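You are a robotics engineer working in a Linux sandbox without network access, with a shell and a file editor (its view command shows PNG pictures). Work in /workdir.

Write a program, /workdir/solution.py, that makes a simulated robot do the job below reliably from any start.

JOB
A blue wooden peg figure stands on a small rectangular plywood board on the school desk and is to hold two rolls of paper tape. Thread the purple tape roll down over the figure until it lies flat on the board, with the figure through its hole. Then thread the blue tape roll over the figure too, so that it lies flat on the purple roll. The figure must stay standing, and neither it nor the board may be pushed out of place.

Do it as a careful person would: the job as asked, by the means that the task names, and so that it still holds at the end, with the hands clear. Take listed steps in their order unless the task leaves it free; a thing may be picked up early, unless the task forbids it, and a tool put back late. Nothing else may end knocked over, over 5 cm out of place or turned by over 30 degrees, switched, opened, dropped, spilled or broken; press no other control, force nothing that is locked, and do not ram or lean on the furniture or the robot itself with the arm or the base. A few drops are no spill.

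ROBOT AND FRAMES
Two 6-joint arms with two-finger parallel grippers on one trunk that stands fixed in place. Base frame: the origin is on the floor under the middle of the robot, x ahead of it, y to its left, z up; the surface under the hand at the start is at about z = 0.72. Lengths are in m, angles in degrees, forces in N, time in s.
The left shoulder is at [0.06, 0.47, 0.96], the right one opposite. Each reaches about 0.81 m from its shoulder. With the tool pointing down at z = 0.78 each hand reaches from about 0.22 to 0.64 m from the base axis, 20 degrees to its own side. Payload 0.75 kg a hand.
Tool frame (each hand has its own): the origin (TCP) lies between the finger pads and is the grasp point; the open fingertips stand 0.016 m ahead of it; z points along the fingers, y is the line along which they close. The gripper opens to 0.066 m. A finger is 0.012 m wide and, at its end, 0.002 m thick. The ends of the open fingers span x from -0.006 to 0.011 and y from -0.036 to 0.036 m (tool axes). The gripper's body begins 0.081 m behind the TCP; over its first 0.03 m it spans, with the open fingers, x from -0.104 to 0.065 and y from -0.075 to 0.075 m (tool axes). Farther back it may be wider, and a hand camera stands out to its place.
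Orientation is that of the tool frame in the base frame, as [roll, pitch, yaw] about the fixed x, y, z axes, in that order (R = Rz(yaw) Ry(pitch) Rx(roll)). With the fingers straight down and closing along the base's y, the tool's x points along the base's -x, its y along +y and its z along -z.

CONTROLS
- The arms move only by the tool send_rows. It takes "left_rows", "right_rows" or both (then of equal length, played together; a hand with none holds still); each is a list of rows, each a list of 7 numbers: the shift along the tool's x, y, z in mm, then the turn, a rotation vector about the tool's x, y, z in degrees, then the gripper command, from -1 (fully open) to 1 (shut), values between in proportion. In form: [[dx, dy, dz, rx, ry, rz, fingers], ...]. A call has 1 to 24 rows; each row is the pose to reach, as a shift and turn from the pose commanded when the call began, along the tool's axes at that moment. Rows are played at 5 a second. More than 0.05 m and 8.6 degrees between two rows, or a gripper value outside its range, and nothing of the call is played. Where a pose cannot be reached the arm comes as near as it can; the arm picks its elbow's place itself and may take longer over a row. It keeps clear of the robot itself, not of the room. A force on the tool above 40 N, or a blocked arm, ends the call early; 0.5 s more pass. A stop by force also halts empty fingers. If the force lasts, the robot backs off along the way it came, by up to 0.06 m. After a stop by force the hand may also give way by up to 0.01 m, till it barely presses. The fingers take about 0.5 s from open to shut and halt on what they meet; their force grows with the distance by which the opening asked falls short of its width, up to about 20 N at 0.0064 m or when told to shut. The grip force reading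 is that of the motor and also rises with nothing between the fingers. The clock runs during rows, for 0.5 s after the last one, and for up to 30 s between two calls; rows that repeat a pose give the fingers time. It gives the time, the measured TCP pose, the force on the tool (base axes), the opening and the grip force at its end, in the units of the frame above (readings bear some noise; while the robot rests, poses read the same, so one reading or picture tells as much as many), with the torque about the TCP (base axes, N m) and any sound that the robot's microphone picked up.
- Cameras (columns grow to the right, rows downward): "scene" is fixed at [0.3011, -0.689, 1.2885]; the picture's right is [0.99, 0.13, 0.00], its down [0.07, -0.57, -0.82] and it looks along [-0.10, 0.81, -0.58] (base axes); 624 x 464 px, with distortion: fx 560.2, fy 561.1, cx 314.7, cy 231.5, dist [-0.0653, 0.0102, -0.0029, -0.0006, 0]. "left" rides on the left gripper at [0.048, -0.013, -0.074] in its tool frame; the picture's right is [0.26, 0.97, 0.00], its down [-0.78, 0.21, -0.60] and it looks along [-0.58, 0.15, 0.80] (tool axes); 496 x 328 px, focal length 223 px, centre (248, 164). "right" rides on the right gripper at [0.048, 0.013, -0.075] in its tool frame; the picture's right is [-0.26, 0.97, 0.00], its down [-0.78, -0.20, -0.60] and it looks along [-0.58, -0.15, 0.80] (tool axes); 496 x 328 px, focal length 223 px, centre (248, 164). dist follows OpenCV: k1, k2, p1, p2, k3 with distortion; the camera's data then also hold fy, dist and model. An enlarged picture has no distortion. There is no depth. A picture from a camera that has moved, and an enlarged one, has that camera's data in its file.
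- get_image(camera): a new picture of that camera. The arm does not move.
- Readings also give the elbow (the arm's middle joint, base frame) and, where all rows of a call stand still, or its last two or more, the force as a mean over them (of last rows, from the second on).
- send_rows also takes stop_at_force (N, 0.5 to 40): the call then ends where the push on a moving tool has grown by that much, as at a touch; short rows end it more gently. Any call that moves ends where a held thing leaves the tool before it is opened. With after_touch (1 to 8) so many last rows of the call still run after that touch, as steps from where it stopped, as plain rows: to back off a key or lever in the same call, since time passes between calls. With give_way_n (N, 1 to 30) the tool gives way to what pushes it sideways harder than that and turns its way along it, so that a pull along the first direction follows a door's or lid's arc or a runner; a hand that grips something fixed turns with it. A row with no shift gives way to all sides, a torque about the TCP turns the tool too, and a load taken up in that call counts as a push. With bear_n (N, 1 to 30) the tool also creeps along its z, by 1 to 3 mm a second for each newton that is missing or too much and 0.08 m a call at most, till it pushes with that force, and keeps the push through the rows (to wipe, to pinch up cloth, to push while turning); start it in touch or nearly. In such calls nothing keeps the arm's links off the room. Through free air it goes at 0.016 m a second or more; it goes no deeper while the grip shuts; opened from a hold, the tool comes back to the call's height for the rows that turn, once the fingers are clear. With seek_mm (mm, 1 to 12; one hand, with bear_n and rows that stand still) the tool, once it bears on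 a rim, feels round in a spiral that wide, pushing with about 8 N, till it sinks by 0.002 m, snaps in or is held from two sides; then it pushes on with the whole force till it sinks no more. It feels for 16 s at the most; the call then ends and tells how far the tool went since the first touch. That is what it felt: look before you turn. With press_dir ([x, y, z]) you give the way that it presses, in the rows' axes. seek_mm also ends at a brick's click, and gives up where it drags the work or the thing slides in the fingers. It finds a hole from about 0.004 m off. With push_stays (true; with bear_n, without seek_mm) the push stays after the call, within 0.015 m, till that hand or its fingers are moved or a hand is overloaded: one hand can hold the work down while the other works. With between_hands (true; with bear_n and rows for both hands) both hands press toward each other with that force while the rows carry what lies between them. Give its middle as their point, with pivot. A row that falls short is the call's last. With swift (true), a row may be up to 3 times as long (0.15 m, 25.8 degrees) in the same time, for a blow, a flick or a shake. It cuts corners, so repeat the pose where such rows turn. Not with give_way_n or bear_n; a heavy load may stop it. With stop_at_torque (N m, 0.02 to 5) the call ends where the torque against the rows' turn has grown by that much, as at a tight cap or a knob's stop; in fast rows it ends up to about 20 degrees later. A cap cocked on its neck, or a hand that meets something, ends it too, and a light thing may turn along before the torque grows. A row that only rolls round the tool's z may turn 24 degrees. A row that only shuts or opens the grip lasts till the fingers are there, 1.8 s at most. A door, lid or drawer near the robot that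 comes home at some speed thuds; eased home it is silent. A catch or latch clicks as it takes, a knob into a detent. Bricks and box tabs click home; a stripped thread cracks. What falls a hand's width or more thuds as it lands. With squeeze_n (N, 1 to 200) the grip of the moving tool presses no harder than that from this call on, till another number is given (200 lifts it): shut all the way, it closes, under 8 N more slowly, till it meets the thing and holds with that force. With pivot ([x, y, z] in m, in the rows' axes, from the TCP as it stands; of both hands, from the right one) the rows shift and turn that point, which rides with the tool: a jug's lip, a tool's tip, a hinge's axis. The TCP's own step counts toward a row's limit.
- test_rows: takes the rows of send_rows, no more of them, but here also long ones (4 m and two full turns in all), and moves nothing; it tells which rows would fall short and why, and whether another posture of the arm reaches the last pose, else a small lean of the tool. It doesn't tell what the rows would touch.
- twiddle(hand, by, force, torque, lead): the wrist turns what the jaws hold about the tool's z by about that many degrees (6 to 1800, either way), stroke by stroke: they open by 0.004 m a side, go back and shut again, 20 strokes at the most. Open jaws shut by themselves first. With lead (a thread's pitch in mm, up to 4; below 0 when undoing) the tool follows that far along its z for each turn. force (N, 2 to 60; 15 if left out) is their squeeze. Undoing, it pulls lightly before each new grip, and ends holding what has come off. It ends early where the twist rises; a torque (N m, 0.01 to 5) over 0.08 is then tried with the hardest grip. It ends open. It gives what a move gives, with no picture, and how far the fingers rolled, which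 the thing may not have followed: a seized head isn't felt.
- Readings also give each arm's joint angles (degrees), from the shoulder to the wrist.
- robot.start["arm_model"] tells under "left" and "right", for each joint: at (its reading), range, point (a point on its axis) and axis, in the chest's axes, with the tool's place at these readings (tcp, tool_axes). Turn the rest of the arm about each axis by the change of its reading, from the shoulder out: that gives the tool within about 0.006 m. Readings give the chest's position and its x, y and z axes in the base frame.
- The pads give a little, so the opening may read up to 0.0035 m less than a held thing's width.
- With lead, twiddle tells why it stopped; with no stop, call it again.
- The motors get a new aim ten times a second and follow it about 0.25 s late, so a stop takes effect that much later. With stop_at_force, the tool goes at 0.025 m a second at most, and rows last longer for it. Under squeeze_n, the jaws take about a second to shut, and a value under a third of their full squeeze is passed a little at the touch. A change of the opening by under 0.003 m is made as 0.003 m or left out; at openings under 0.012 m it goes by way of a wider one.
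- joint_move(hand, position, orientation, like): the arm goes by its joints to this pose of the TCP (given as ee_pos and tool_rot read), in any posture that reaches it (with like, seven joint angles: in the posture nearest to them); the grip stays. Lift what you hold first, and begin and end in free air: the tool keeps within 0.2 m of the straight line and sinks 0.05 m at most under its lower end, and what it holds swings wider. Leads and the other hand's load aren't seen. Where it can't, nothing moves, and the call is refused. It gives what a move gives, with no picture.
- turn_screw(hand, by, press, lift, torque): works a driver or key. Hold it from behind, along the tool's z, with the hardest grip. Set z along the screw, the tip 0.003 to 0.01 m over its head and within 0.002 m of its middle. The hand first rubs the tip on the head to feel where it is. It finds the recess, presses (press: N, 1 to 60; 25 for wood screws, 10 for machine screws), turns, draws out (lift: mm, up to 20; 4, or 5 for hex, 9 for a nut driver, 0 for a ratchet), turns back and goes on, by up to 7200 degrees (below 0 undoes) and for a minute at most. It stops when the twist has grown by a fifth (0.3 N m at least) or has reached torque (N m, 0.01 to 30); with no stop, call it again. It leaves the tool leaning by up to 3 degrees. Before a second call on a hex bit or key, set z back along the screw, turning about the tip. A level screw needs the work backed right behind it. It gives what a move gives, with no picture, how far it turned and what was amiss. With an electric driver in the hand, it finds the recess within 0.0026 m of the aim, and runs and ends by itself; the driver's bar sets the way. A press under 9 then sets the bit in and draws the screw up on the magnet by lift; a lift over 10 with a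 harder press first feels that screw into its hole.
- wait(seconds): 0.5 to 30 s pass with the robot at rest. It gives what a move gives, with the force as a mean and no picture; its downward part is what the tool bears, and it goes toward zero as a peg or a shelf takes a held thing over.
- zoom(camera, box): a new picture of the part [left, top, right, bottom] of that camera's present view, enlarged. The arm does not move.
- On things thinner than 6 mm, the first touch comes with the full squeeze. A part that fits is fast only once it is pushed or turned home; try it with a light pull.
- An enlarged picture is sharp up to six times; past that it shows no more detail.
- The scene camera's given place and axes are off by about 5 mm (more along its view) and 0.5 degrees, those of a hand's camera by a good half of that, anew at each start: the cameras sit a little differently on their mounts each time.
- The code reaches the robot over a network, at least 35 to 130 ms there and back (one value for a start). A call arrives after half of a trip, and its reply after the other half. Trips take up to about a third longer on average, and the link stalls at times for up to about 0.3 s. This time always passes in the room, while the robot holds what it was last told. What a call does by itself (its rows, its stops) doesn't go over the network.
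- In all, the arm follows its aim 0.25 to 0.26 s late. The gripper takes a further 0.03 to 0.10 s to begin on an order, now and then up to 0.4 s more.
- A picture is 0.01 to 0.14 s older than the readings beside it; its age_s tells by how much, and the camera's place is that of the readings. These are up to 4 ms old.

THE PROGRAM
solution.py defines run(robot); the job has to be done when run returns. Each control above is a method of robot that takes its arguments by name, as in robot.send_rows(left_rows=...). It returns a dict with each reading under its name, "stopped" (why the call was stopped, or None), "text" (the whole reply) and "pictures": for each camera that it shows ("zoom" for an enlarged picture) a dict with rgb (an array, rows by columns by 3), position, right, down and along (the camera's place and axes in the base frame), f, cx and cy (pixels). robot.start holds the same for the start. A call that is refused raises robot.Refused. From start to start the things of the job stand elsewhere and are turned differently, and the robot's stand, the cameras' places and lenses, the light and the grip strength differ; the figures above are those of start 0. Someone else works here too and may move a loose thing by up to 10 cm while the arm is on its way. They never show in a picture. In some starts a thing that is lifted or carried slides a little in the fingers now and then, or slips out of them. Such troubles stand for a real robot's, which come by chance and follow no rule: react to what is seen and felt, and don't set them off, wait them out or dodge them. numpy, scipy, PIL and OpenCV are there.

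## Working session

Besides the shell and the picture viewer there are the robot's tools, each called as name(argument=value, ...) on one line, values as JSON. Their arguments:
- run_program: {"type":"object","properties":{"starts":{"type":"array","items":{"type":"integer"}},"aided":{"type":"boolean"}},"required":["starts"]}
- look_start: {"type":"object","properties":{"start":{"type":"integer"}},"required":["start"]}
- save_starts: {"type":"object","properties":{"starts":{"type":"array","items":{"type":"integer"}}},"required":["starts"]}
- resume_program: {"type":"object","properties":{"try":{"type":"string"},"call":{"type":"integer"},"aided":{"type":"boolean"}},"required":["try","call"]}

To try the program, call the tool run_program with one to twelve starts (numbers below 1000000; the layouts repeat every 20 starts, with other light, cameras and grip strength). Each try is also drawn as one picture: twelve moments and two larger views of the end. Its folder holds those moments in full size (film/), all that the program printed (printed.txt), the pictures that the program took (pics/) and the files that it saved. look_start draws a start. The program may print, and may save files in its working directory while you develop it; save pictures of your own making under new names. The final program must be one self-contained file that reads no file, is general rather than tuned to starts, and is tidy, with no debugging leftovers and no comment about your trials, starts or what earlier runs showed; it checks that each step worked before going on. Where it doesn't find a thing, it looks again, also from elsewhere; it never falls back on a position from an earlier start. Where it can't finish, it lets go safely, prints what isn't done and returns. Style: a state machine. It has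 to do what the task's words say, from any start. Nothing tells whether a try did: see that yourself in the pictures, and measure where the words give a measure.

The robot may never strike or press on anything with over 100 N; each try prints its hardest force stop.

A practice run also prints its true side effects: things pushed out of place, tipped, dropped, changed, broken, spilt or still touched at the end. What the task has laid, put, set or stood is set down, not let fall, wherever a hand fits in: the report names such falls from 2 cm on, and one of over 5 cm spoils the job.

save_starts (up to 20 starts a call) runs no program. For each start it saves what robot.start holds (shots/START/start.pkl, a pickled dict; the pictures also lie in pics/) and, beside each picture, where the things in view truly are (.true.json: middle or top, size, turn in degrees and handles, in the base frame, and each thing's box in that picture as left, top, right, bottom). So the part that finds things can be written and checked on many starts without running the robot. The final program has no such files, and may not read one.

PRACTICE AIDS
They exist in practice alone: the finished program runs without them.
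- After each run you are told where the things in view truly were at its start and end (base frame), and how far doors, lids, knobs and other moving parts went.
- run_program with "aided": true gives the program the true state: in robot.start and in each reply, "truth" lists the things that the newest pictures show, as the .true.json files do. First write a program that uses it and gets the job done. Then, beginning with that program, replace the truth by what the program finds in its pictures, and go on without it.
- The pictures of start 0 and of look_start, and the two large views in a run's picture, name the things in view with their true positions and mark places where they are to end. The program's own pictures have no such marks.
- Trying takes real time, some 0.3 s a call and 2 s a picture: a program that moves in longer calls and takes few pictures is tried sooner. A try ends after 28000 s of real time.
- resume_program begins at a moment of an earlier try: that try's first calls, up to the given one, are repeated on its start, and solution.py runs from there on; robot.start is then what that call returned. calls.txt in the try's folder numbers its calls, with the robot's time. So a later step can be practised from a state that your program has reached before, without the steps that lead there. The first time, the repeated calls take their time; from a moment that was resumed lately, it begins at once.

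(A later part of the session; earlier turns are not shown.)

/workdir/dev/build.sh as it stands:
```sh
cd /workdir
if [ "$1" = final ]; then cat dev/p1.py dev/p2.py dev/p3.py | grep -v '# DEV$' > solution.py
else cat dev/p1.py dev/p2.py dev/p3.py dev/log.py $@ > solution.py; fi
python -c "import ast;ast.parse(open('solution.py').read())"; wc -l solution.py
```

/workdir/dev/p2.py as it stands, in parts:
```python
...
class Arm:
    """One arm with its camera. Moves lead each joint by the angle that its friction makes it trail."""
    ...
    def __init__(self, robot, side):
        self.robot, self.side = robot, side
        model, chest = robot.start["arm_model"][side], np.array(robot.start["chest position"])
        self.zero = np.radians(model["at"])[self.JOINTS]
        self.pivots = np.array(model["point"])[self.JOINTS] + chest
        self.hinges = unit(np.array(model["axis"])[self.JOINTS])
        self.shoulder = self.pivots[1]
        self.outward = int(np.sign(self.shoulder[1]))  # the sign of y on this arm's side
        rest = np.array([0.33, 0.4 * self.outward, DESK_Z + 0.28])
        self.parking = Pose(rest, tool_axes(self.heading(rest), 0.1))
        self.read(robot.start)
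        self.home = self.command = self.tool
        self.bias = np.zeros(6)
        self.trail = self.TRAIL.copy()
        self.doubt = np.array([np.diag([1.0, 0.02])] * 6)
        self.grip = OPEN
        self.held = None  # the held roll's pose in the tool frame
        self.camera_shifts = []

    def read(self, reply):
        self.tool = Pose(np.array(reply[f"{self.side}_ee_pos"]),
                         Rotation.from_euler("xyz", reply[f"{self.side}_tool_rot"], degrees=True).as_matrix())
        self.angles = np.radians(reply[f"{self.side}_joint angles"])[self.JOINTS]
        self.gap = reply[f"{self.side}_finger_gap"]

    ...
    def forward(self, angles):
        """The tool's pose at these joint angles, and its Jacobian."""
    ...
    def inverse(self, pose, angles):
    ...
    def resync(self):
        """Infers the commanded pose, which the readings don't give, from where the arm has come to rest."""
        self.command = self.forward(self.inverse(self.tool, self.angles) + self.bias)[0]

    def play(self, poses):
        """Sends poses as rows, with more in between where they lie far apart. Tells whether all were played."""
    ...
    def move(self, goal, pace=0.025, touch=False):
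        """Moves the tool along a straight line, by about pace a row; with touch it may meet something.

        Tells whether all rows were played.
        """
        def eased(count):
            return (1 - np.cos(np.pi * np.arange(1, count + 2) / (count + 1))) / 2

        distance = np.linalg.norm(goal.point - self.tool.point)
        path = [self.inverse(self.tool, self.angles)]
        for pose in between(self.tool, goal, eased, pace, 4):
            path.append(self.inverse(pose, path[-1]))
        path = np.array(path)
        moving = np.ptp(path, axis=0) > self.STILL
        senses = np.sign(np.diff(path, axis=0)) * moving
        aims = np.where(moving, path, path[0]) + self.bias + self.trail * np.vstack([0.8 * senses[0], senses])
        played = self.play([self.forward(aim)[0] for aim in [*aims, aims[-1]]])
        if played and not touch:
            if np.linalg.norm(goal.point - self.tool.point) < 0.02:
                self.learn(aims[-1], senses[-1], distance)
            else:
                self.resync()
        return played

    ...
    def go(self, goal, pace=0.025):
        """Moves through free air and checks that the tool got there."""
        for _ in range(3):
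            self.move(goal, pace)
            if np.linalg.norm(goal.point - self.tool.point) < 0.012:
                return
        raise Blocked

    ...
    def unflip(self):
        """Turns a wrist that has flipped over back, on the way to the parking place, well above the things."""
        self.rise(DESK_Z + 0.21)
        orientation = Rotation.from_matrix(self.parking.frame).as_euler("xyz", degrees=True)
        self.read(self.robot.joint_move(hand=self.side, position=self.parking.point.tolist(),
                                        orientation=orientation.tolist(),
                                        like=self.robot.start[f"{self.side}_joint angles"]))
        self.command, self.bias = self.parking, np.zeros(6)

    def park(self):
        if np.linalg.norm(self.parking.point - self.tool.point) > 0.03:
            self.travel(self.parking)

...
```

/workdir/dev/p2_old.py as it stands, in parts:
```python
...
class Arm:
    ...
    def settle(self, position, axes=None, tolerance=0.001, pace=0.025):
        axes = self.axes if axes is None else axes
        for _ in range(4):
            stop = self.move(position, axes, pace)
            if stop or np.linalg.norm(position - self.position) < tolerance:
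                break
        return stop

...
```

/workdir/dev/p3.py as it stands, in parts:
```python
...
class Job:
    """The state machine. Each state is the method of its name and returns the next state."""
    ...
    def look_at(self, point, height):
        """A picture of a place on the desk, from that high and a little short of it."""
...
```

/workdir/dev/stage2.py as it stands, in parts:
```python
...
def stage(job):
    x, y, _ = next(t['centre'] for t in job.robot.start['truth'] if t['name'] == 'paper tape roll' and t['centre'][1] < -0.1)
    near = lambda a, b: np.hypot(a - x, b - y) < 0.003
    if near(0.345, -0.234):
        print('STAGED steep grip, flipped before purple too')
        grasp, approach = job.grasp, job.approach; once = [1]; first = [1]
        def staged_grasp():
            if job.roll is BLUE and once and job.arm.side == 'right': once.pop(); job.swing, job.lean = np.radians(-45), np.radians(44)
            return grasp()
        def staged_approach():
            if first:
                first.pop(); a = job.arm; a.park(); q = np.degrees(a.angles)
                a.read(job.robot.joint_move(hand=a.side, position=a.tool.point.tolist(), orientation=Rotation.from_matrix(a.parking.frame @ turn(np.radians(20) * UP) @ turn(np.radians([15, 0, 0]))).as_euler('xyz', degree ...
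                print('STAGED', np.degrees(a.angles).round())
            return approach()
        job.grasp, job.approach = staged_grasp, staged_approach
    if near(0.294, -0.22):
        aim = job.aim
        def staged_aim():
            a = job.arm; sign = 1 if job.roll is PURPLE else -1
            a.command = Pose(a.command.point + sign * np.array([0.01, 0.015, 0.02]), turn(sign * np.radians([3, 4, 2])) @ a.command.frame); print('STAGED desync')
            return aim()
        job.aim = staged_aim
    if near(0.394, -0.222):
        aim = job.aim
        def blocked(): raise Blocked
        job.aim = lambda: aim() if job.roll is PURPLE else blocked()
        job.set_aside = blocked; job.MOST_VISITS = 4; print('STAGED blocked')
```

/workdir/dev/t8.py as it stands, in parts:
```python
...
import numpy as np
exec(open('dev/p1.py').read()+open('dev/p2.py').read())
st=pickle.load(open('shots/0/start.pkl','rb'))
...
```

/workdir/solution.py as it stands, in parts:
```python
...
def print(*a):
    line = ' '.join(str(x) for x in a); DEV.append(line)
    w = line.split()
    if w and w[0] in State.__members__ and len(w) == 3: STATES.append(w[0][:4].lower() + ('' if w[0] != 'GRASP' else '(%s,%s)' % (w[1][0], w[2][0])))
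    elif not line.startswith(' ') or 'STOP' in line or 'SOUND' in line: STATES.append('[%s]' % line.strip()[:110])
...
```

run_program(starts=[105,42,109], aided=true)

```text
start 105: the program ran to its end; ended at 120 s after 129 calls; force stops 0; side effects: none; picture: runs/025_start105/film.png
truly, at the start (base frame, m): paper tape roll middle [0.345, -0.234, 0.727], turned 81.0 degrees; plywood plaque middle [0.46, -0.06, 0.724], turned -90.0 degrees; paper tape roll middle [0.337, 0.122, 0.727], turned -82.0 degrees; wooden peg figure middle [0.46, -0.06, 0.758], turned -90.0 degrees; plywood offcut middle [0.558, 0.159, 0.729], turned -115.0 degrees; plywood offcut middle [0.581, 0.181, 0.735], turned -39.0 degrees; plywood offcut middle [0.57, 0.172, 0.723], turned -70.0 degrees; twine reel middle [0.542, -0.265, 0.736], turned -86.0 degrees; button middle [0.581, -0.198, 0.722], turned -73.0 degrees; drawing paper middle [0.595, 0.218, 0.72], its own corners [[0.447, 0.323, 0.721], [0.447, 0.113, 0.721], [0.743, 0.113, 0.72], [0.744, 0.323, 0.72]], 100% lying open; button middle [0.584, -0.166, 0.722], turned -99.0 degrees; pink paper middle [0.48, -0.43, 0.732], its own corners [[0.338, -0.333, 0.732], [0.342, -0.532, 0.732], [0.622, -0.528, 0.732], [0.618, -0.328, 0.732]], 100% lying open; button middle [0.582, -0.13, 0.722], turned -96.0 degrees; pink folder middle [0.475, -0.43, 0.726], turned -88.0 degrees; button middle [0.616, -0.198, 0.722], turned -90.0 degrees; button middle [0.618, -0.164, 0.722], turned -93.0 degrees
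truly, at the end (base frame, m): paper tape roll middle [0.46, -0.06, 0.735], turned 78.0 degrees; plywood plaque middle [0.46, -0.06, 0.724], turned -90.0 degrees; paper tape roll middle [0.46, -0.059, 0.75], turned -114.0 degrees; stapler arm middle [0.514, 0.506, 0.835], turned to -0.0 degrees (shut 0.0, open 16.0); stapler middle [0.515, 0.508, 0.803], turned -112.0 degrees; pink paper middle [0.48, -0.43, 0.732], its own corners [[0.338, -0.333, 0.732], [0.342, -0.532, 0.732], [0.622, -0.528, 0.732], [0.618, -0.328, 0.732]], 100% lying open; pink folder middle [0.475, -0.43, 0.726], turned -88.0 degrees; plywood star middle [0.438, 0.506, 0.726], turned -68.0 degrees; clear box middle [0.5, 0.508, 0.754], turned -90.0 degrees; clear box middle [0.545, 0.388, 0.754], turned -90.0 degrees; clear bead case lid middle [0.608, 0.388, 0.803], turned to -0.0 degrees (shut 0.0, open 105.0); wooden bead middle [0.57, 0.41, 0.735], turned -66.0 degrees; wooden bead middle [0.57, 0.389, 0.735], turned -102.0 degrees; wooden bead middle [0.573, 0.366, 0.735], turned -77.0 degrees; twine reel middle [0.542, -0.265, 0.736], turned -86.0 degrees; clear bead case middle [0.61, 0.388, 0.761], turned -90.0 degrees
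truly, parts that move: stapler arm turns from 0 (shut) to 16 (open) degrees: -0 at the start, -0 to -0 on the way, -0 at the end; clear bead case lid turns from 0 (shut) to 105 (open) degrees: -0 at the start, -0 to -0 on the way, -0 at the end
[STAGED steep grip, flipped before purple too] surv choo appr [STAGED [ 24.0 -13.0 117.0 -14.0  78.0  33.0]] gras(p,r) aim thre rele insp choo appr gras(b,r) appr gras(b,r) aim thre rele insp park [Done: both rolls lie flat around the standing figure.] [calls 129 time 120.2 cpu 15 Fmax 23]

start 42: the program ran to its end; ended at 111 s after 129 calls; force stops 0; side effects: none; picture: runs/025_start42/film.png
truly, at the start (base frame, m): paper tape roll middle [0.294, -0.22, 0.727], turned -30.0 degrees; plywood plaque middle [0.41, -0.11, 0.724], turned -90.0 degrees; paper tape roll middle [0.298, -0.016, 0.727], turned 6.0 degrees; wooden peg figure middle [0.41, -0.11, 0.758], turned -90.0 degrees; plywood offcut middle [0.508, 0.109, 0.729], turned -115.0 degrees; plywood offcut middle [0.531, 0.131, 0.735], turned -39.0 degrees; plywood offcut middle [0.52, 0.122, 0.723], turned -70.0 degrees; lamp shade middle [0.678, -0.255, 1.164], turned to 0.0 degrees (shut -50.0, open 50.0); drawing paper middle [0.545, 0.168, 0.72], its own corners [[0.397, 0.273, 0.721], [0.396, 0.063, 0.721], [0.693, 0.063, 0.72], [0.694, 0.273, 0.72]], 100% lying open; lamp arm middle [0.676, -0.606, 1.069], turned to -0.0 degrees (shut -25.0, open 15.0); pink paper middle [0.43, -0.48, 0.732], its own corners [[0.288, -0.383, 0.732], [0.292, -0.582, 0.732], [0.572, -0.578, 0.732], [0.568, -0.378, 0.732]], 100% lying open; twine reel middle [0.492, -0.315, 0.736], turned -86.0 degrees; pink folder middle [0.425, -0.48, 0.726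], turned -88.0 degrees; button middle [0.532, -0.18, 0.722], turned -96.0 degrees; button middle [0.568, -0.183, 0.722], turned -76.0 degrees; button middle [0.534, -0.216, 0.722], turned -99.0 degrees
truly, at the end (base frame, m): paper tape roll middle [0.412, -0.109, 0.735], turned -24.0 degrees; plywood plaque middle [0.41, -0.11, 0.724], turned -90.0 degrees; paper tape roll middle [0.413, -0.111, 0.75], turned 21.0 degrees; stapler arm middle [0.464, 0.456, 0.835], turned to -0.0 degrees (shut 0.0, open 16.0); stapler middle [0.465, 0.458, 0.803], turned -112.0 degrees; plywood star middle [0.388, 0.456, 0.726], turned -68.0 degrees; clear box middle [0.45, 0.458, 0.754], turned -90.0 degrees; pink paper middle [0.43, -0.48, 0.732], its own corners [[0.288, -0.383, 0.732], [0.292, -0.582, 0.732], [0.572, -0.578, 0.732], [0.568, -0.378, 0.732]], 100% lying open; pink folder middle [0.425, -0.48, 0.726], turned -88.0 degrees; clear bead case lid middle [0.558, 0.338, 0.803], turned to -0.0 degrees (shut 0.0, open 105.0); clear box middle [0.495, 0.338, 0.754], turned -90.0 degrees; twine reel middle [0.492, -0.315, 0.736], turned -86.0 degrees; wooden bead middle [0.52, 0.36, 0.735], turned -66.0 degrees; wooden bead middle [0.52, 0.339, 0.735], turned -102.0 degrees; wooden bead middle [0.523, 0.316, 0.735], turned -77.0 degrees; wooden bead middle [0.546, 0.362, 0.735], turned -111.0 degrees
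truly, parts that move: lamp shade turns from -50 (shut) to 50 (open) degrees: 0 at the start, 0 to 0 on the way, 0 at the end; lamp arm turns from -25 (shut) to 15 (open) degrees: -0 at the start, -0 to -0 on the way, -0 at the end; stapler arm turns from 0 (shut) to 16 (open) degrees: -0 at the start, -0 to -0 on the way, -0 at the end; clear bead case lid turns from 0 (shut) to 105 (open) degrees: -0 at the start, -0 to -0 on the way, -0 at the end
surv choo appr gras(p,r) aim [STAGED desync] thre rele insp choo appr gras(b,r) aim [STAGED desync] thre rele insp park [Done: both rolls lie flat around the standing figure.] [calls 129 time 111.4 cpu 17 Fmax 21]

start 109: the program ran to its end; ended at 92 s after 96 calls; force stops 0; side effects: none; picture: runs/025_start109/film.png
truly, at the start (base frame, m): paper tape roll middle [0.394, -0.222, 0.727], turned 5.0 degrees; plywood plaque middle [0.46, -0.06, 0.724], turned -90.0 degrees; paper tape roll middle [0.36, 0.101, 0.727], turned 133.0 degrees; wooden peg figure middle [0.46, -0.06, 0.758], turned -90.0 degrees; twine reel middle [0.542, -0.265, 0.736], turned -86.0 degrees; plywood offcut middle [0.558, 0.159, 0.729], turned -115.0 degrees; pink paper middle [0.48, -0.43, 0.732], its own corners [[0.338, -0.333, 0.732], [0.342, -0.532, 0.732], [0.622, -0.528, 0.732], [0.618, -0.328, 0.732]], 100% lying open; plywood offcut middle [0.581, 0.181, 0.735], turned -39.0 degrees; plywood offcut middle [0.57, 0.172, 0.723], turned -70.0 degrees; pink folder middle [0.475, -0.43, 0.726], turned -88.0 degrees; button middle [0.581, -0.198, 0.722], turned -73.0 degrees; button middle [0.584, -0.166, 0.722], turned -99.0 degrees; lamp shade middle [0.728, -0.205, 1.164], turned to 0.0 degrees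 (shut -50.0, open 50.0); button middle [0.582, -0.13, 0.722], turned -96.0 degrees; drawing paper middle [0.595, 0.218, 0.72], its own corners [[0.447, 0.323, 0.721], [0.447, 0.113, 0.721], [0.743, 0.113, 0.72], [0.744, 0.323, 0.72]], 100% lying open; button middle [0.616, -0.198, 0.722], turned -90.0 degrees
truly, at the end (base frame, m): paper tape roll middle [0.459, -0.061, 0.735], turned 17.0 degrees; plywood plaque middle [0.46, -0.06, 0.724], turned -90.0 degrees; paper tape roll middle [0.363, 0.105, 0.727], turned 131.0 degrees; stapler arm middle [0.514, 0.506, 0.835], turned to -0.0 degrees (shut 0.0, open 16.0); stapler middle [0.515, 0.508, 0.803], turned -112.0 degrees; pink paper middle [0.48, -0.43, 0.732], its own corners [[0.338, -0.333, 0.732], [0.342, -0.532, 0.732], [0.622, -0.528, 0.732], [0.618, -0.328, 0.732]], 100% lying open; plywood star middle [0.438, 0.506, 0.726], turned -68.0 degrees; pink folder middle [0.475, -0.43, 0.726], turned -88.0 degrees; clear box middle [0.5, 0.508, 0.754], turned -90.0 degrees; clear box middle [0.545, 0.388, 0.754], turned -90.0 degrees; clear bead case lid middle [0.608, 0.388, 0.803], turned to -0.0 degrees (shut 0.0, open 105.0); wooden bead middle [0.57, 0.41, 0.735], turned -66.0 degrees; wooden bead middle [0.57, 0.389, 0.735], turned -102.0 degrees; wooden bead middle [0.573, 0.366, 0.735], turned -77.0 degrees; twine reel middle [0.542, -0.265, 0.736], turned -86.0 degrees; clear bead case middle [0.61, 0.388, 0.761], turned -90.0 degrees
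truly, parts that move: lamp shade turns from -50 (shut) to 50 (open) degrees: 0 at the start, 0 to 0 on the way, 0 at the end; stapler arm turns from 0 (shut) to 16 (open) degrees: -0 at the start, -0 to -0 on the way, -0 at the end; clear bead case lid turns from 0 (shut) to 105 (open) degrees: -0 at the start, -0 to -0 on the way, -0 at the end
[STAGED blocked] surv choo appr gras(p,r) aim thre rele insp choo appr gras(b,r) aim [AIM: Blocked] reco set_ [SET_ASIDE: Blocked] reco set_ [SET_ASIDE: Blocked] reco set_ [SET_ASIDE: Blocked] reco set_ [SET_ASIDE: Blocked] give park [Not done: the blue roll isn't on the figure (RECOVER failed too often).] [calls 96 time 92.1 cpu 10 Fmax 30]
```

```bash
cd /workdir && python - <<'E'
s=open('dev/p2.py').read()
a=s[s.index("        orientation = Rotation.from_matrix(self.parking"):s.index("        self.command, self.bias = self.parking")]
s=s.replace(a,'''        orientation = Rotation.from_matrix(self.parking.frame).as_euler("xyz", degrees=True)
        posture = np.zeros(7)
        posture[self.JOINTS] = np.degrees(self.angles) * (1, 1, 1, 0, -1, 0)
        self.read(self.robot.joint_move(hand=self.side, position=self.parking.point.tolist(),
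                                        orientation=orientation.tolist(), like=posture.tolist()))
''')
open('dev/p2.py','w').write(s)
E
sed -n '/^APPROACH blue/,/^THREAD blue/p' runs/025_start105/dev.txt | grep "text\|move\|^[A-Z]" | cut -c1-190; grep -A4 "STAGED" runs/025_start42/dev.txt | grep move | cut -c1-120
cat > dev/e5.py <<'E'

def run(robot):
    np.set_printoptions(precision=1, suppress=True)
    job = Job(robot); arm = job.arm; arm.resync()
    print(np.degrees(arm.angles))
    _move = Arm.move
    def move(self, goal, pace=0.025, touch=False):
        ok = _move(self, goal, pace, touch); print(ok, (self.tool.point - goal.point) * 1000, np.degrees(self.angles)); return ok
    Arm.move = move
    job.look_at(np.array([0.46, -0.06, 0.72]), 0.12); arm.park()
E
cat dev/p1.py dev/p2.py dev/p3.py dev/e5.py | grep -v '# DEV$' > solution.py
```

```text
APPROACH blue right
      move 64 r [  44.6  166.8   14.6] err [-0.8  0.1 -0.1] [-0.2 -0.1  0.0] str 0.450 F 20 gap 66.1 J [64, 29, 94, 0, 29, 0]
GRASP blue right
      move 73 r [ 48.0  78.5 -16.8] err [-0.7 -1.2 -0.5] [-0.0  0.4  0.4] str 0.512 F 19 gap 66.1 J [85, 44, 76, -53, 52, 95]
   text 75 right hand out of reach, approached as far as the arm can: row 5 (row 5: the arm would meet the robot's body; short by 0.007 m and 0.0 degrees) | right joints allow a turn about t
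      move 75 r [ 41.7 -37.5 -47.3] err [-23.3  26.7  35.2] [ 1.2 -0.0  1.3] str 0.543 F 22 gap 66.1 J [83, 48, 72, -54, 50, 94]
APPROACH blue right
      move 76 r [  0.0   0.0  19.5] err [ -2.8  -3.4 -19.8] [-0.4  1.8 -0.3] str 0.522 F 8 gap 66.1 J [83, 48, 71, -52, 51, 92]
      move 77 r [  2.8   3.4  19.8] err [ 3.5 -0.2 10.8] [ 0.2 -1.1 -0.2] str 0.522 F 20 gap 66.1 J [83, 45, 71, -52, 51, 91]
      move 78 r [-57.4 -74.3  -0.8] err [-0.9  0.2  6.8] [ 0.3 -0.6 -0.6] str 0.450 F 19 gap 66.1 J [64, 28, 94, 0, 29, 0]
GRASP blue right
      move 87 r [ 44.6   9.9 -22.8] err [ 0.9 -1.4  6.8] [-0.1 -0.7 -0.1] str 0.481 F 16 gap 66.1 J [65, 36, 85, 0, 26, 0]
      move 89 r [ 33.6   0.9 -60.3] err [ 0.8  1.5  1.7] [ 0.1 -0.2  0.2] str 0.516 F 19 gap 66.1 J [65, 48, 74, 0, 26, 0]
      move 91 r [ 16.4  -0.4 -28.4] err [ 0.1 -0.2  0.1] [ 0.2  0.2 -0.3] str 0.533 F 21 gap 66.1 J [65, 54, 67, 0, 26, 0]
      move 93 r [ 11.3   0.4 -18.1] err [ 0.8 -0.1  0.8] [-0.0 -0.1  0.1] str 0.544 F 23 gap 66.1 J [65, 59, 62, 0, 27, 0]
      move 96 r [   0.0    0.0  103.5] err [-1.4 -1.6 -7.4] [-0.2  0.4 -0.1] str 0.545 F 11 gap 43.6 J [65, 49, 62, -1, 38, 0]
AIM blue right
      move 110 r [-105.6 -158.8   -0.4] err [ 0.1  2.4  3.5] [ 0.6 -0.4 -0.1] str 0.420 F 16 gap 43.6 J [53, 27, 103, -12, 19, 19]
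THREAD blue right
      move 41 r [ 136.1   20.8    1.6] err [-20.0  -4.1 -25.1] [-5.0  0.7 -1.7] str 0.454 F 17 gap 43.5 J [56, 28, 98, -
      move 42 r [ 20.0   4.1  25.1] err [ 0.4  1.4 -7.9] [ 0.1  1.0  0.4] str 0.454 F 19 gap 43.5 J [54, 30, 91, -2, 50,
      move 44 r [   5.6 -111.4   12.0] err [-0.6  0.8 -8.1] [ 0.2  0.8  0.2] str 0.447 F 9 gap 43.2 J [40, 28, 94, 2, 49
      move 107 r [-28.2 -99.1   6.4] err [ 22.1   1.4   9.9] [ 5.4  0.1  1.5] str 0.454 F 21 gap 43.2 J [51, 31, 85, 6, 
      move 108 r [-22.1  -1.4  -9.9] err [-1.6 -2.1  6.0] [ 0.1 -0.3  0.3] str 0.454 F 21 gap 43.2 J [53, 27, 92, -1, 50
```

resume_program(try="024_start105", call=67, aided=true)

```text
start 105: the program ran to its end; ended at 121 s after 8 calls; force stops 0; side effects: none; picture: runs/026_start105/film.png
truly, at the start (base frame, m): paper tape roll middle [0.345, -0.234, 0.727], turned 81.0 degrees; plywood plaque middle [0.46, -0.06, 0.724], turned -90.0 degrees; paper tape roll middle [0.337, 0.122, 0.727], turned -82.0 degrees; wooden peg figure middle [0.46, -0.06, 0.758], turned -90.0 degrees; plywood offcut middle [0.558, 0.159, 0.729], turned -115.0 degrees; plywood offcut middle [0.581, 0.181, 0.735], turned -39.0 degrees; plywood offcut middle [0.57, 0.172, 0.723], turned -70.0 degrees; twine reel middle [0.542, -0.265, 0.736], turned -86.0 degrees; button middle [0.581, -0.198, 0.722], turned -73.0 degrees; drawing paper middle [0.595, 0.218, 0.72], its own corners [[0.447, 0.323, 0.721], [0.447, 0.113, 0.721], [0.743, 0.113, 0.72], [0.744, 0.323, 0.72]], 100% lying open; button middle [0.584, -0.166, 0.722], turned -99.0 degrees; pink paper middle [0.48, -0.43, 0.732], its own corners [[0.338, -0.333, 0.732], [0.342, -0.532, 0.732], [0.622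, -0.528, 0.732], [0.618, -0.328, 0.732]], 100% lying open; button middle [0.582, -0.13, 0.722], turned -96.0 degrees; pink folder middle [0.475, -0.43, 0.726], turned -88.0 degrees; button middle [0.616, -0.198, 0.722], turned -90.0 degrees; button middle [0.618, -0.164, 0.722], turned -93.0 degrees
truly, at the end (base frame, m): paper tape roll middle [0.459, -0.06, 0.735], turned 81.0 degrees; plywood plaque middle [0.46, -0.06, 0.724], turned -90.0 degrees; paper tape roll middle [0.46, -0.061, 0.75], turned -25.0 degrees; stapler arm middle [0.514, 0.506, 0.835], turned to -0.0 degrees (shut 0.0, open 16.0); stapler middle [0.515, 0.508, 0.803], turned -112.0 degrees; pink paper middle [0.48, -0.43, 0.732], its own corners [[0.338, -0.333, 0.732], [0.342, -0.532, 0.732], [0.622, -0.528, 0.732], [0.618, -0.328, 0.732]], 100% lying open; plywood star middle [0.438, 0.506, 0.726], turned -68.0 degrees; pink folder middle [0.475, -0.43, 0.726], turned -88.0 degrees; clear box middle [0.5, 0.508, 0.754], turned -90.0 degrees; clear box middle [0.545, 0.388, 0.754], turned -90.0 degrees; clear bead case lid middle [0.608, 0.388, 0.803], turned to -0.0 degrees (shut 0.0, open 105.0); wooden bead middle [0.57, 0.41, 0.735], turned -66.0 degrees; wooden bead middle [0.57, 0.389, 0.735], turned -102.0 degrees; wooden bead middle [0.573, 0.366, 0.735], turned -77.0 degrees; twine reel middle [0.542, -0.265, 0.736], turned -86.0 degrees; clear bead case middle [0.61, 0.388, 0.761], turned -90.0 degrees
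truly, parts that move: stapler arm turns from 0 (shut) to 16 (open) degrees: -0 at the start, -0 to -0 on the way, -0 at the end; clear bead case lid turns from 0 (shut) to 105 (open) degrees: -0 at the start, -0 to -0 on the way, -0 at the end
[  44.6   34.4   83.7 -175.4  -49.1  171.6]
True [ -2.5  -1.1 -32. ] [  44.5   31.2   76.4 -175.3  -63.   172.3]
True [ 1.7  0.8 12.7] [  44.3   26.7   75.8 -175.2  -63.6  172. ]
True [ 1.9  0.6 10.2] [  44.3   26.8   76.2 -175.4  -63.   172.4]
True [ -2.4  -2.2 -15.1] [45.7 37.3 80.5  0.  53.9  0. ]
True [-1.1 -2.  -2.6] [45.7 35.6 81.1 -0.2 53.7 -0.1]
True [-0.2 -1.9  7.4] [ 14.3 -19.1 120.2  -0.2  71.5  -0.4]
```

```bash
cd /workdir && python - <<'E'
def sub(path, *pairs):
    s = open(path).read()
    for a, b in pairs:
        assert s.count(a) == 1, (path, a, s.count(a))
        s = s.replace(a, b)
    open(path, 'w').write(s)
sub('dev/p2.py',
("self.inverse(self.tool, self.angles) + self.bias)[0]", "self.inverse(self.tool, self.angles) + self.lead)[0]"),
("""        self.trail = self.TRAIL.copy()
""", """        self.trail = self.TRAIL.copy()
        self.lead = np.zeros(6)  # by how much the last move led the joints, bias and trail together
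"""),
("""        played = self.play([self.forward(aim)""", """        self.lead = aims[-1] - path[-1]
        played = self.play([self.forward(aim)"""),
("""        for _ in range(3):
            self.move(goal, pace)
""", """        for _ in range(4):
            self.move(goal, pace)
"""),
)
s=open('dev/stage2.py').read()
s=s.replace("first = [1]","first = []")
open('dev/stage2.py','w').write(s)
E
sh dev/build.sh dev/stage2.py
```

```text
1310 solution.py
```

run_program(starts=[105,42], aided=true)

```text
start 105: the program ran to its end; ended at 112 s after 125 calls; force stops 0; side effects: none; picture: runs/027_start105/film.png
truly, at the start (base frame, m): paper tape roll middle [0.345, -0.234, 0.727], turned 81.0 degrees; plywood plaque middle [0.46, -0.06, 0.724], turned -90.0 degrees; paper tape roll middle [0.337, 0.122, 0.727], turned -82.0 degrees; wooden peg figure middle [0.46, -0.06, 0.758], turned -90.0 degrees; plywood offcut middle [0.558, 0.159, 0.729], turned -115.0 degrees; plywood offcut middle [0.581, 0.181, 0.735], turned -39.0 degrees; plywood offcut middle [0.57, 0.172, 0.723], turned -70.0 degrees; twine reel middle [0.542, -0.265, 0.736], turned -86.0 degrees; button middle [0.581, -0.198, 0.722], turned -73.0 degrees; drawing paper middle [0.595, 0.218, 0.72], its own corners [[0.447, 0.323, 0.721], [0.447, 0.113, 0.721], [0.743, 0.113, 0.72], [0.744, 0.323, 0.72]], 100% lying open; button middle [0.584, -0.166, 0.722], turned -99.0 degrees; pink paper middle [0.48, -0.43, 0.732], its own corners [[0.338, -0.333, 0.732], [0.342, -0.532, 0.732], [0.622, -0.528, 0.732], [0.618, -0.328, 0.732]], 100% lying open; button middle [0.582, -0.13, 0.722], turned -96.0 degrees; pink folder middle [0.475, -0.43, 0.726], turned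 -88.0 degrees; button middle [0.616, -0.198, 0.722], turned -90.0 degrees; button middle [0.618, -0.164, 0.722], turned -93.0 degrees
truly, at the end (base frame, m): paper tape roll middle [0.458, -0.061, 0.735], turned 87.0 degrees; plywood plaque middle [0.46, -0.06, 0.724], turned -90.0 degrees; paper tape roll middle [0.46, -0.06, 0.75], turned -117.0 degrees; stapler arm middle [0.514, 0.506, 0.835], turned to -0.0 degrees (shut 0.0, open 16.0); stapler middle [0.515, 0.508, 0.803], turned -112.0 degrees; pink paper middle [0.48, -0.43, 0.732], its own corners [[0.338, -0.333, 0.732], [0.342, -0.532, 0.732], [0.622, -0.528, 0.732], [0.618, -0.328, 0.732]], 100% lying open; pink folder middle [0.475, -0.43, 0.726], turned -88.0 degrees; plywood star middle [0.438, 0.506, 0.726], turned -68.0 degrees; clear box middle [0.5, 0.508, 0.754], turned -90.0 degrees; clear box middle [0.545, 0.388, 0.754], turned -90.0 degrees; clear bead case lid middle [0.608, 0.388, 0.803], turned to -0.0 degrees (shut 0.0, open 105.0); wooden bead middle [0.57, 0.41, 0.735], turned -66.0 degrees; wooden bead middle [0.57, 0.389, 0.735], turned -102.0 degrees; wooden bead middle [0.573, 0.366, 0.735], turned -77.0 degrees; twine reel middle [0.542, -0.265, 0.736], turned -86.0 degrees; clear bead case middle [0.61, 0.388, 0.761], turned -90.0 degrees
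truly, parts that move: stapler arm turns from 0 (shut) to 16 (open) degrees: -0 at the start, -0 to -0 on the way, -0 at the end; clear bead case lid turns from 0 (shut) to 105 (open) degrees: -0 at the start, -0 to -0 on the way, -0 at the end
[STAGED steep grip, flipped before purple too] surv choo appr gras(p,r) aim thre rele insp choo appr gras(b,r) appr gras(b,r) aim thre rele insp park [Done: both rolls lie flat around the standing figure.] [calls 125 time 111.7 cpu 15 Fmax 24]

start 42: the program ran to its end; ended at 120 s after 152 calls; force stops 0; side effects: none; picture: runs/027_start42/film.png
truly, at the start (base frame, m): paper tape roll middle [0.294, -0.22, 0.727], turned -30.0 degrees; plywood plaque middle [0.41, -0.11, 0.724], turned -90.0 degrees; paper tape roll middle [0.298, -0.016, 0.727], turned 6.0 degrees; wooden peg figure middle [0.41, -0.11, 0.758], turned -90.0 degrees; plywood offcut middle [0.508, 0.109, 0.729], turned -115.0 degrees; plywood offcut middle [0.531, 0.131, 0.735], turned -39.0 degrees; plywood offcut middle [0.52, 0.122, 0.723], turned -70.0 degrees; lamp shade middle [0.678, -0.255, 1.164], turned to 0.0 degrees (shut -50.0, open 50.0); drawing paper middle [0.545, 0.168, 0.72], its own corners [[0.397, 0.273, 0.721], [0.396, 0.063, 0.721], [0.693, 0.063, 0.72], [0.694, 0.273, 0.72]], 100% lying open; lamp arm middle [0.676, -0.606, 1.069], turned to -0.0 degrees (shut -25.0, open 15.0); pink paper middle [0.43, -0.48, 0.732], its own corners [[0.288, -0.383, 0.732], [0.292, -0.582, 0.732], [0.572, -0.578, 0.732], [0.568, -0.378, 0.732]], 100% lying open; twine reel middle [0.492, -0.315, 0.736], turned -86.0 degrees; pink folder middle [0.425, -0.48, 0.726], turned -88.0 degrees; button middle [0.532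, -0.18, 0.722], turned -96.0 degrees; button middle [0.568, -0.183, 0.722], turned -76.0 degrees; button middle [0.534, -0.216, 0.722], turned -99.0 degrees
truly, at the end (base frame, m): paper tape roll middle [0.411, -0.11, 0.735], turned -24.0 degrees; plywood plaque middle [0.41, -0.11, 0.724], turned -90.0 degrees; paper tape roll middle [0.411, -0.112, 0.75], turned 21.0 degrees; stapler arm middle [0.464, 0.456, 0.835], turned to -0.0 degrees (shut 0.0, open 16.0); stapler middle [0.465, 0.458, 0.803], turned -112.0 degrees; plywood star middle [0.388, 0.456, 0.726], turned -68.0 degrees; clear box middle [0.45, 0.458, 0.754], turned -90.0 degrees; pink paper middle [0.43, -0.48, 0.732], its own corners [[0.288, -0.383, 0.732], [0.292, -0.582, 0.732], [0.572, -0.578, 0.732], [0.568, -0.378, 0.732]], 100% lying open; pink folder middle [0.425, -0.48, 0.726], turned -88.0 degrees; clear bead case lid middle [0.558, 0.338, 0.803], turned to -0.0 degrees (shut 0.0, open 105.0); clear box middle [0.495, 0.338, 0.754], turned -90.0 degrees; twine reel middle [0.492, -0.315, 0.736], turned -86.0 degrees; wooden bead middle [0.52, 0.36, 0.735], turned -66.0 degrees; wooden bead middle [0.52, 0.339, 0.735], turned -102.0 degrees; wooden bead middle [0.523, 0.316, 0.735], turned -77.0 degrees; wooden bead middle [0.546, 0.362, 0.735], turned -111.0 degrees
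truly, parts that move: lamp shade turns from -50 (shut) to 50 (open) degrees: 0 at the start, 0 to 0 on the way, 0 at the end; lamp arm turns from -25 (shut) to 15 (open) degrees: -0 at the start, -0 to -0 on the way, -0 at the end; stapler arm turns from 0 (shut) to 16 (open) degrees: -0 at the start, -0 to -0 on the way, -0 at the end; clear bead case lid turns from 0 (shut) to 105 (open) degrees: -0 at the start, -0 to -0 on the way, -0 at the end
surv choo appr gras(p,r) appr choo appr gras(p,r) aim [STAGED desync] thre rele insp choo appr gras(b,r) aim [STAGED desync] thre rele insp park [Done: both rolls lie flat around the standing figure.] [calls 152 time 120.0 cpu 16 Fmax 22]
```

```bash
cd /workdir && ls -d runs/027*; sed -n '/^APPROACH blue/,/^THREAD blue/p' runs/027_start105/dev.txt | grep "text\|move\|^[A-Z]" | cut -c1-140; grep -A4 "STAGED" runs/027_start42/dev.txt | grep move | cut -c1-100; python dev/sum.py runs/027* runs/025*
```

```text
runs/027_start105
runs/027_start42
APPROACH blue right
      move 62 r [  44.1  164.9   12.5] err [-1.4 -2.2  1.3] [-0.4 -0.0 -0.0] str 0.450 F 17 gap 66.1 J [64, 29, 94, -1, 29, 0]
GRASP blue right
      move 71 r [ 48.6  80.6 -18.1] err [-0.7 -0.5 -4.5] [ 0.0  0.6  0.2] str 0.512 F 18 gap 66.1 J [85, 45, 76, -53, 52, 96]
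   text 73 right hand out of reach, approached as far as the arm can: row 4 (row 4: the arm would meet the robot's body; short by 0.004 m an
      move 73 r [ 42.4 -38.2 -43.6] err [-26.9  29.4  35.1] [ 1.0  0.2  0.3] str 0.543 F 21 gap 66.1 J [84, 48, 72, -54, 51, 95]
APPROACH blue right
      move 74 r [  0.0   0.0  19.8] err [-1.7 -2.2 -9.3] [ 0.1  0.8 -0.2] str 0.523 F 9 gap 66.1 J [83, 47, 72, -52, 52, 92]
      move 75 r [-49.1 -74.0  19.3] err [ 1.9 -2.2  1.8] [-0.0 -0.3 -0.4] str 0.450 F 13 gap 66.1 J [64, 29, 93, 0, 29, 0]
GRASP blue right
      move 84 r [ 41.4  12.3 -17.9] err [-1.2 -1.4 -3.1] [-0.2  0.4 -0.1] str 0.481 F 17 gap 66.1 J [65, 37, 85, 0, 26, 0]
      move 86 r [ 36.3   1.3 -50.4] err [-1.6 -1.5 -2.1] [-0.2  0.5  0.0] str 0.516 F 17 gap 66.1 J [65, 48, 74, 0, 26, 0]
      move 88 r [ 18.3   2.4 -24.5] err [ 0.6 -1.6 -0.1] [ 0.1 -0.2 -0.1] str 0.533 F 21 gap 66.1 J [65, 54, 68, 0, 26, 0]
      move 90 r [ 10.9   1.9 -18.0] err [ 0.2 -1.1  0.3] [ 0.2 -0.2 -0.1] str 0.544 F 24 gap 66.1 J [65, 59, 62, 0, 27, 0]
      move 93 r [   0.0    0.0  104.2] err [-0.4  0.0 -4.5] [ 0.2  0.5  0.2] str 0.544 F 10 gap 45.7 J [65, 48, 62, 0, 38, 0]
AIM blue right
      move 107 r [-105.2 -159.9   -3.3] err [ 2.4  0.4  3.7] [ 0.5 -0.8  0.0] str 0.420 F 18 gap 43.6 J [53, 27, 103, -12, 18, 19]
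THREAD blue right
      move 63 r [ 174.5   63.9    2.5] err [-16.8  -7.2 -29.6] [-4.5 -0.0 -1.7] str 0.454 F 17 gap 4
      move 64 r [ 16.8   7.2  29.6] err [-1.3  0.6 -3.3] [-0.0  0.5  0.2] str 0.454 F 9 gap 43.5 J [
      move 66 r [   7.1 -110.3    7.4] err [ 0.2  1.5  0.6] [-0.0  0.1  0.1] str 0.447 F 8 gap 43.5 
      move 129 r [-25.3 -97.3   5.3] err [ 21.8   1.0  12.2] [ 5.0 -0.3  1.6] str 0.454 F 19 gap 43.
      move 130 r [-21.8  -1.0 -12.2] err [-0.4 -0.5  0.2] [ 0.2 -0.2  0.3] str 0.454 F 20 gap 43.2 J
027_start105   pr n8 first err  1.5 | true miss max 2.2 | err max 1.1 z  0.9 | hold  3.8.. 4.2 tilt 1 end h 1.5 tilt 1 | fig moved 0.0
027_start105   br n7 first err  2.6 | true miss max 2.2 | err max 1.1 z -0.2 | hold  4.1.. 4.4 tilt 2 end h 4.5 tilt 2 | fig moved 0.0
027_start42    pr n9 first err  2.5 | true miss max 2.8 | err max 0.9 z -0.3 | hold  0.2.. 2.5 tilt 5 end h 2.5 tilt 1 | fig moved 0.0
027_start42    br n9 first err  5.2 | true miss max 2.0 | err max 0.8 z  0.3 | hold  1.1.. 2.0 tilt 4 end h 1.5 tilt 2 | fig moved 1.0
025_start105   pr n8 first err  1.8 | true miss max 1.0 | err max 1.5 z  0.4 | hold  3.9.. 4.7 tilt 1 end h 3.5 tilt 1 | fig moved 0.0
025_start105   br n7 first err  3.0 | true miss max 3.0 | err max 1.0 z  0.3 | hold  4.8.. 5.2 tilt 2 end h 4.5 tilt 2 | fig moved 0.0
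025_start109   pr n10 first err  8.4 | true miss max 2.2 | err max 0.8 z  3.7 | hold  3.0.. 4.9 tilt 4 end h 0.5 tilt 2 | fig moved 0.0
025_start42    pr n10 first err  2.0 | true miss max 4.5 | err max 1.6 z  0.1 | hold  2.8.. 3.7 tilt 3 end h 2.5 tilt 2 | fig moved 2.2
025_start42    br n7 first err  2.5 | true miss max 2.3 | err max 0.9 z -0.1 | hold  2.9.. 3.5 tilt 4 end h 2.5 tilt 0 | fig moved 0.0
err mean [0.15 0.01 0.46] rms [0.6  0.34 0.78] true miss rms 1.61 max 4.5
```

```bash
cd /workdir && for r in 025_start42 018_start42; do sed -n '/^THREAD purple/,/^RELEASE purple/p' runs/$r/dev.txt | grep "thread\|move" | sed 's/ up \[.*figoff/ figoff/; s/ str .* gap/ gap/; s/ J \[.*//; s/  */ /g' | cut -c1-150 | tail -15; echo; done
```

```text
 thread 49 [ 2.2 -1.6 67.9] room 57.9 tilt [ 1.3 0.0] hold 3.7 figoff [ 0.0 0.1] ERR [ 0.2 0.6 0.9] true tilt 2 fig [0.41, -0.11, 0.758] 0
 move 50 r [ -1.4 1.1 -12.2] err [ 3.6 -0.1 2.9] [-0.1 -0.6 -0.1] gap 43.2
 thread 51 [ 4.3 -0.7 58.2] room 48.4 tilt [ 0.7 0.2] hold 3.7 figoff [-0.0 0.0] ERR [ 0.1 0.8 0.2] true tilt 1 fig [0.41, -0.11, 0.758] 0
 move 52 r [-4.1 0.7 -0.4] err [-1.0 -0.0 -2.1] [-0.1 0.5 -0.2] gap 43.2
 thread 53 [-1.4 -0.3 55.9] room 45.6 tilt [ 2.1 0.4] hold 3.5 figoff [ 0.0 -0.1] ERR [ 0.1 -0.3 0.9] true tilt 3 fig [0.41, -0.11, 0.758] 0
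 move 54 r [ 2.0 -0.2 -11.8] err [-2.7 -0.2 -0.9] [-0.2 0.8 -0.2] gap 43.2
 thread 55 [-2.4 -0.7 43.1] room 32.7 tilt [ 2.3 0.3] hold 3.2 figoff [-0.0 -0.2] ERR [-0.3 -0.0 0.1] true tilt 3 fig [0.41, -0.11, 0.758] 0
 move 56 r [ 3.0 0.2 -11.7] err [ 0.3 -0.9 0.0] [-0.3 -0.0 0.0] gap 43.2
 thread 57 [ 1.7 -1.6 31.2] room 20.9 tilt [ 1.9 0.6] hold 3.2 figoff [-0.3 -0.1] ERR [ 0.3 -0.1 0.2] true tilt 2 fig [0.41, -0.11, 0.758] 0
 move 58 r [ -0.9 1.1 -12.1] err [ 2.3 0.2 1.5] [ 0.0 -0.3 0.1] gap 43.2
 thread 59 [ 2.4 -0.4 20.4] room 10.4 tilt [ 0.9 0.4] hold 3.4 figoff [ 0.1 -0.5] ERR [ 1.0 -0.3 0.4] true tilt 2 fig [0.411, -0.11, 0.758] 0
 move 60 r [-2.0 0.2 -5.6] err [ 1.6 -0.5 0.3] [ 0.0 -0.2 0.4] gap 43.2
 thread 61 [ 1.4 -0.7 14.9] room 5.0 tilt [ 0.9 0.6] hold 3.2 figoff [ 0.3 -0.8] ERR [ 1.4 -0.7 -0.1] true tilt 2 fig [0.412, -0.109, 0.758] 0
 move 62 r [-1.0 0.5 -5.1] err [ 0.6 0.2 0.4] [-0.1 -0.2 0.3] gap 43.2
 thread 63 [ 1.2 -0.0 10.1] room 0.1 tilt [ 1.2 0.4] hold 3.6 figoff [ 0.2 -1.0] ERR [ 1.2 -0.0 0.1] true tilt 2 fig [0.412, -0.109, 0.758] 0

 thread 22 [-0.9 -0.9 87.0] room 77.2 tilt [ 0.6 -0.3] hold -0.7 figoff [ 0.1 0.4] ERR [-0.2 -0.2 -0.0] true tilt 2 fig [0.41, -0.11, 0.758] 0
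 move 23 r [ 2.4 0.1 -21.0] err [ 2.0 0.2 3.0] [ 0.3 -0.3 0.0] gap 43.2
 thread 24 [ 3.6 -0.7 67.1] room 56.8 tilt [-2.0 -0.4] hold -2.5 figoff [ 0.1 0.2] ERR [ 0.1 0.1 0.1] true tilt 1 fig [0.41, -0.11, 0.758] 0
 move 25 r [-3.5 0.8 -0.3] err [-1.3 -1.9 -3.7] [-0.0 0.5 -0.0] gap 43.2
 thread 26 [-1.9 -1.8 63.0] room 52.8 tilt [-1.6 -0.5] hold -2.6 figoff [ 0.1 0.1] ERR [ 0.3 0.3 1.0] true tilt 1 fig [0.41, -0.11, 0.758] 0
 move 27 r [ 2.5 1.3 -11.8] err [-2.4 -0.3 -1.2] [-0.1 0.7 0.2] gap 43.2
 thread 28 [-2.0 -1.1 50.5] room 40.6 tilt [-0.9 -0.1] hold -2.4 figoff [-0.0 -0.3] ERR [-0.6 0.3 0.5] true tilt 1 fig [0.41, -0.11, 0.758] 0
 move 29 r [ 2.5 0.5 -11.8] err [ 1.1 -0.7 1.2] [-0.1 -0.2 -0.1] gap 43.2
 thread 30 [ 1.5 -1.5 39.3] room 29.2 tilt [-1.4 -0.3] hold -2.6 figoff [-0.0 -0.4] ERR [-0.5 0.7 0.3] true tilt 1 fig [0.41, -0.11, 0.758] 0
 move 31 r [ -0.7 1.0 -12.1] err [ 0.8 0.6 0.0] [-0.1 -0.3 -0.0] gap 43.2
 thread 32 [ 1.9 -0.3 27.0] room 16.9 tilt [-1.4 -0.4] hold -2.7 figoff [-0.1 -0.4] ERR [-0.2 0.4 0.0] true tilt 1 fig [0.41, -0.11, 0.758] 0
 move 33 r [ -1.0 -0.2 -12.0] err [ 2.2 -0.6 0.9] [ 0.1 -0.6 -0.3] gap 43.2
 thread 34 [ 2.2 -0.9 15.1] room 4.6 tilt [-2.6 0.0] hold -2.7 figoff [ 0.4 -0.8] ERR [ 0.7 -0.9 -0.9] true tilt 1 fig [0.412, -0.109, 0.758] 0
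 move 35 r [-1.7 0.8 -4.8] err [-1.9 -1.4 -2.1] [-0.4 0.5 0.3] gap 43.2
 thread 36 [-1.2 -1.3 8.5] room -1.5 tilt [-1.1 0.5] hold -2.9 figoff [ 0.1 -1.0] ERR [ 1.0 -0.6 -0.5] true tilt 0 fig [0.412, -0.11, 0.758] 0
```

```bash
cd /workdir && sh dev/build.sh final && md5sum solution.py && awk 'length>118 {print FNR": "length": "$0}' solution.py; sed -n '/    def rows(self/,/    def learn/p' solution.py; sed -n '/    def approach/,/    def measure_held/p' solution.py
```

```text
1209 solution.py
01ae660a233b0155f9c045e5e9e4f4b4  solution.py
    def rows(self, poses):
        """The poses as the argument of send_rows or test_rows."""
        steps = [pose.inside(self.command) for pose in poses]
        return {f"{self.side}_rows": [[*(1000 * step.point).tolist(), *np.degrees(turn_vector(step.frame)).tolist(),
                                       self.grip] for step in steps]}

    def reaches(self, tool):
        """Whether the arm gets to this pose, with a little room to spare towards the trunk."""
        nearer = tool.shifted((-0.015, 0, 0))
        return "fall short" not in self.robot.test_rows(**self.rows([tool, nearer]))["text"]

    def resync(self):
        """Infers the commanded pose, which the readings don't give, from where the arm has come to rest."""
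        self.command = self.forward(self.inverse(self.tool, self.angles) + self.lead)[0]

    def play(self, poses):
        """Sends poses as rows, with more in between where they lie far apart. Tells whether all were played."""
        steps = [self.command]
        for pose in poses:
            steps += between(steps[-1], pose, lambda count: np.arange(1, count + 1) / count, 0.045, 8)
        for first in range(1, len(steps), 24):
            part = steps[first:first + 24]
            reply = self.robot.send_rows(**self.rows(part))
            self.read(reply)
            self.command = self.tool if reply["stopped"] else part[-1]
            if "out of reach" in reply["text"] and not reply["stopped"]:
                self.resync()
            if self.held and self.gap < 1.3 * ROLL_RADIUS:
                self.held = None
                raise Dropped
            if reply["stopped"] or "out of reach" in reply["text"]:
                return False
        return True

    def move(self, goal, pace=0.025, touch=False):
        """Moves the tool along a straight line, by about pace a row; with touch it may meet something.

        Tells whether all rows were played.
        """
        def eased(count):
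            return (1 - np.cos(np.pi * np.arange(1, count + 2) / (count + 1))) / 2

        distance = np.linalg.norm(goal.point - self.tool.point)
        path = [self.inverse(self.tool, self.angles)]
        for pose in between(self.tool, goal, eased, pace, 4):
            path.append(self.inverse(pose, path[-1]))
        path = np.array(path)
        moving = np.ptp(path, axis=0) > self.STILL
        senses = np.sign(np.diff(path, axis=0)) * moving
        aims = np.where(moving, path, path[0]) + self.bias + self.trail * np.vstack([0.8 * senses[0], senses])
        self.lead = aims[-1] - path[-1]
        played = self.play([self.forward(aim)[0] for aim in [*aims, aims[-1]]])
        if played and not touch:
            if np.linalg.norm(goal.point - self.tool.point) < 0.02:
                self.learn(aims[-1], senses[-1], distance)
            else:
                self.resync()
        return played

    def learn(self, aim, senses, distance):
    def approach(self):
        """Looks at the roll from above and chooses how to turn the hand for it."""
        expected = self.places[self.roll]
        view = self.look_at(expected.point, TRAVEL_Z - DESK_Z + 0.01)
        self.picked = find(view, self.roll)
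        if not self.picked:
            del self.places[self.roll]
            return State.SURVEY
        if np.linalg.norm((self.picked.point - expected.point)[:2]) > 0.035:
            self.places[self.roll] = self.picked
            self.misses.clear()
            return State.CHOOSE_HAND
        goal = self.places[FIGURE].point if self.aside is None else self.aside
        figure = self.places[FIGURE].point + self.picked.point - expected.point
        foot = self.picked.point - ROLL_HEIGHT / 2 * UP
        costs = {}
        for swing in SWINGS:
            lean = max(self.arm.lean_for(self.picked.point, swing), self.arm.lean_for(goal))
            footprints = foot + FOOTPRINTS @ turn((self.arm.heading(foot) + swing) * UP).T
            misses = sum(count for missed, count in self.misses.items() if abs(missed - swing) < 0.3)
            delivery = gripping_pose(upright(goal + ROLL_HEIGHT * UP), tool_axes(self.arm.heading(goal), lean))
            costs[swing, lean] = (clutter(view, footprints, foot) + 0.4 * lean + 0.3 * misses
                                  + self.awkwardness(self.picked, swing, lean, figure) + self.arm.strain(delivery))
        self.swing, self.lean = min(costs, key=costs.get)
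        return State.GRASP

    def awkwardness(self, roll, swing, lean, figure=None):
        """A cost for a hold that strains the arm, brings the hand near the figure or is out of reach."""
        tool = gripping_pose(roll, tool_axes(self.arm.heading(roll.point) + swing, lean))
        cost = 0.12 * abs(swing) + self.arm.strain(tool)
        if figure is not None:
            hand = tool.point + HAND_POINTS @ tool.frame.T - figure
            room = np.linalg.norm(hand[hand[:, 2] < FIGURE_HEIGHT + 0.015, :2], axis=1).min()
            cost += 80 * max(0, 0.04 - room)
        return cost if cost < 2 and self.arm.reaches(tool) else cost + 2

    def easiest_swing(self, roll, figure=None):
        return min(SWINGS, key=lambda swing: self.awkwardness(roll, swing, self.lean, figure))

    def grasp(self):
        """Comes down around the roll, measuring it again at each height, shuts the fingers and lifts."""
        arm, roll = self.arm, self.picked
        level = tool_axes(arm.heading(roll.point) + self.swing, self.lean)
        axes = level
        for height, leeway in [(0.1, 0.035), (0.045, 0.015), (0.018, 0.008)] + [(0.0, 0.005)] * 4:
            goal = gripping_pose(roll, axes).shifted(-height / np.cos(self.lean) * axes[:, 2])
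            arrived = arm.move(goal, pace=0.025 if height > 0.05 else 0.012, touch=height == 0)
            if not arrived:
                break
            view = arm.look()
            seen = follow(view, self.roll, roll) or find(view, self.roll)
            if not seen or np.linalg.norm(seen.point - roll.point) > leeway or degrees_between(seen.axis, UP) > 30:
                break
            roll = seen
            if height > 0 and degrees_between(axes @ level.T @ UP, roll.axis) > 1.5:
                axes = turn_between(UP, roll.axis) @ level
            miss = arm.tool.point + arm.tool.frame @ TIP - roll.point + GRIP_DEPTH * roll.axis
            if height == 0 and np.linalg.norm(miss) < 0.003 and abs(miss @ roll.axis) < 0.0018:
                arm.set_grip(SHUT)
                if abs(arm.gap - 2 * ROLL_RADIUS) > 0.008:
                    break
                self.picked, arm.held = roll, roll.inside(arm.tool)
                self.lookout = 0
                arm.rise(TRAVEL_Z)
                return State.AIM if self.aside is None else State.SET_ASIDE
        self.misses[self.swing] += 0.2 if arrived and height > 0 else 1
        if arm.grip == SHUT:
            arm.set_grip(OPEN)
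        return State.APPROACH

    def measure_held(self, view, others=()):
```

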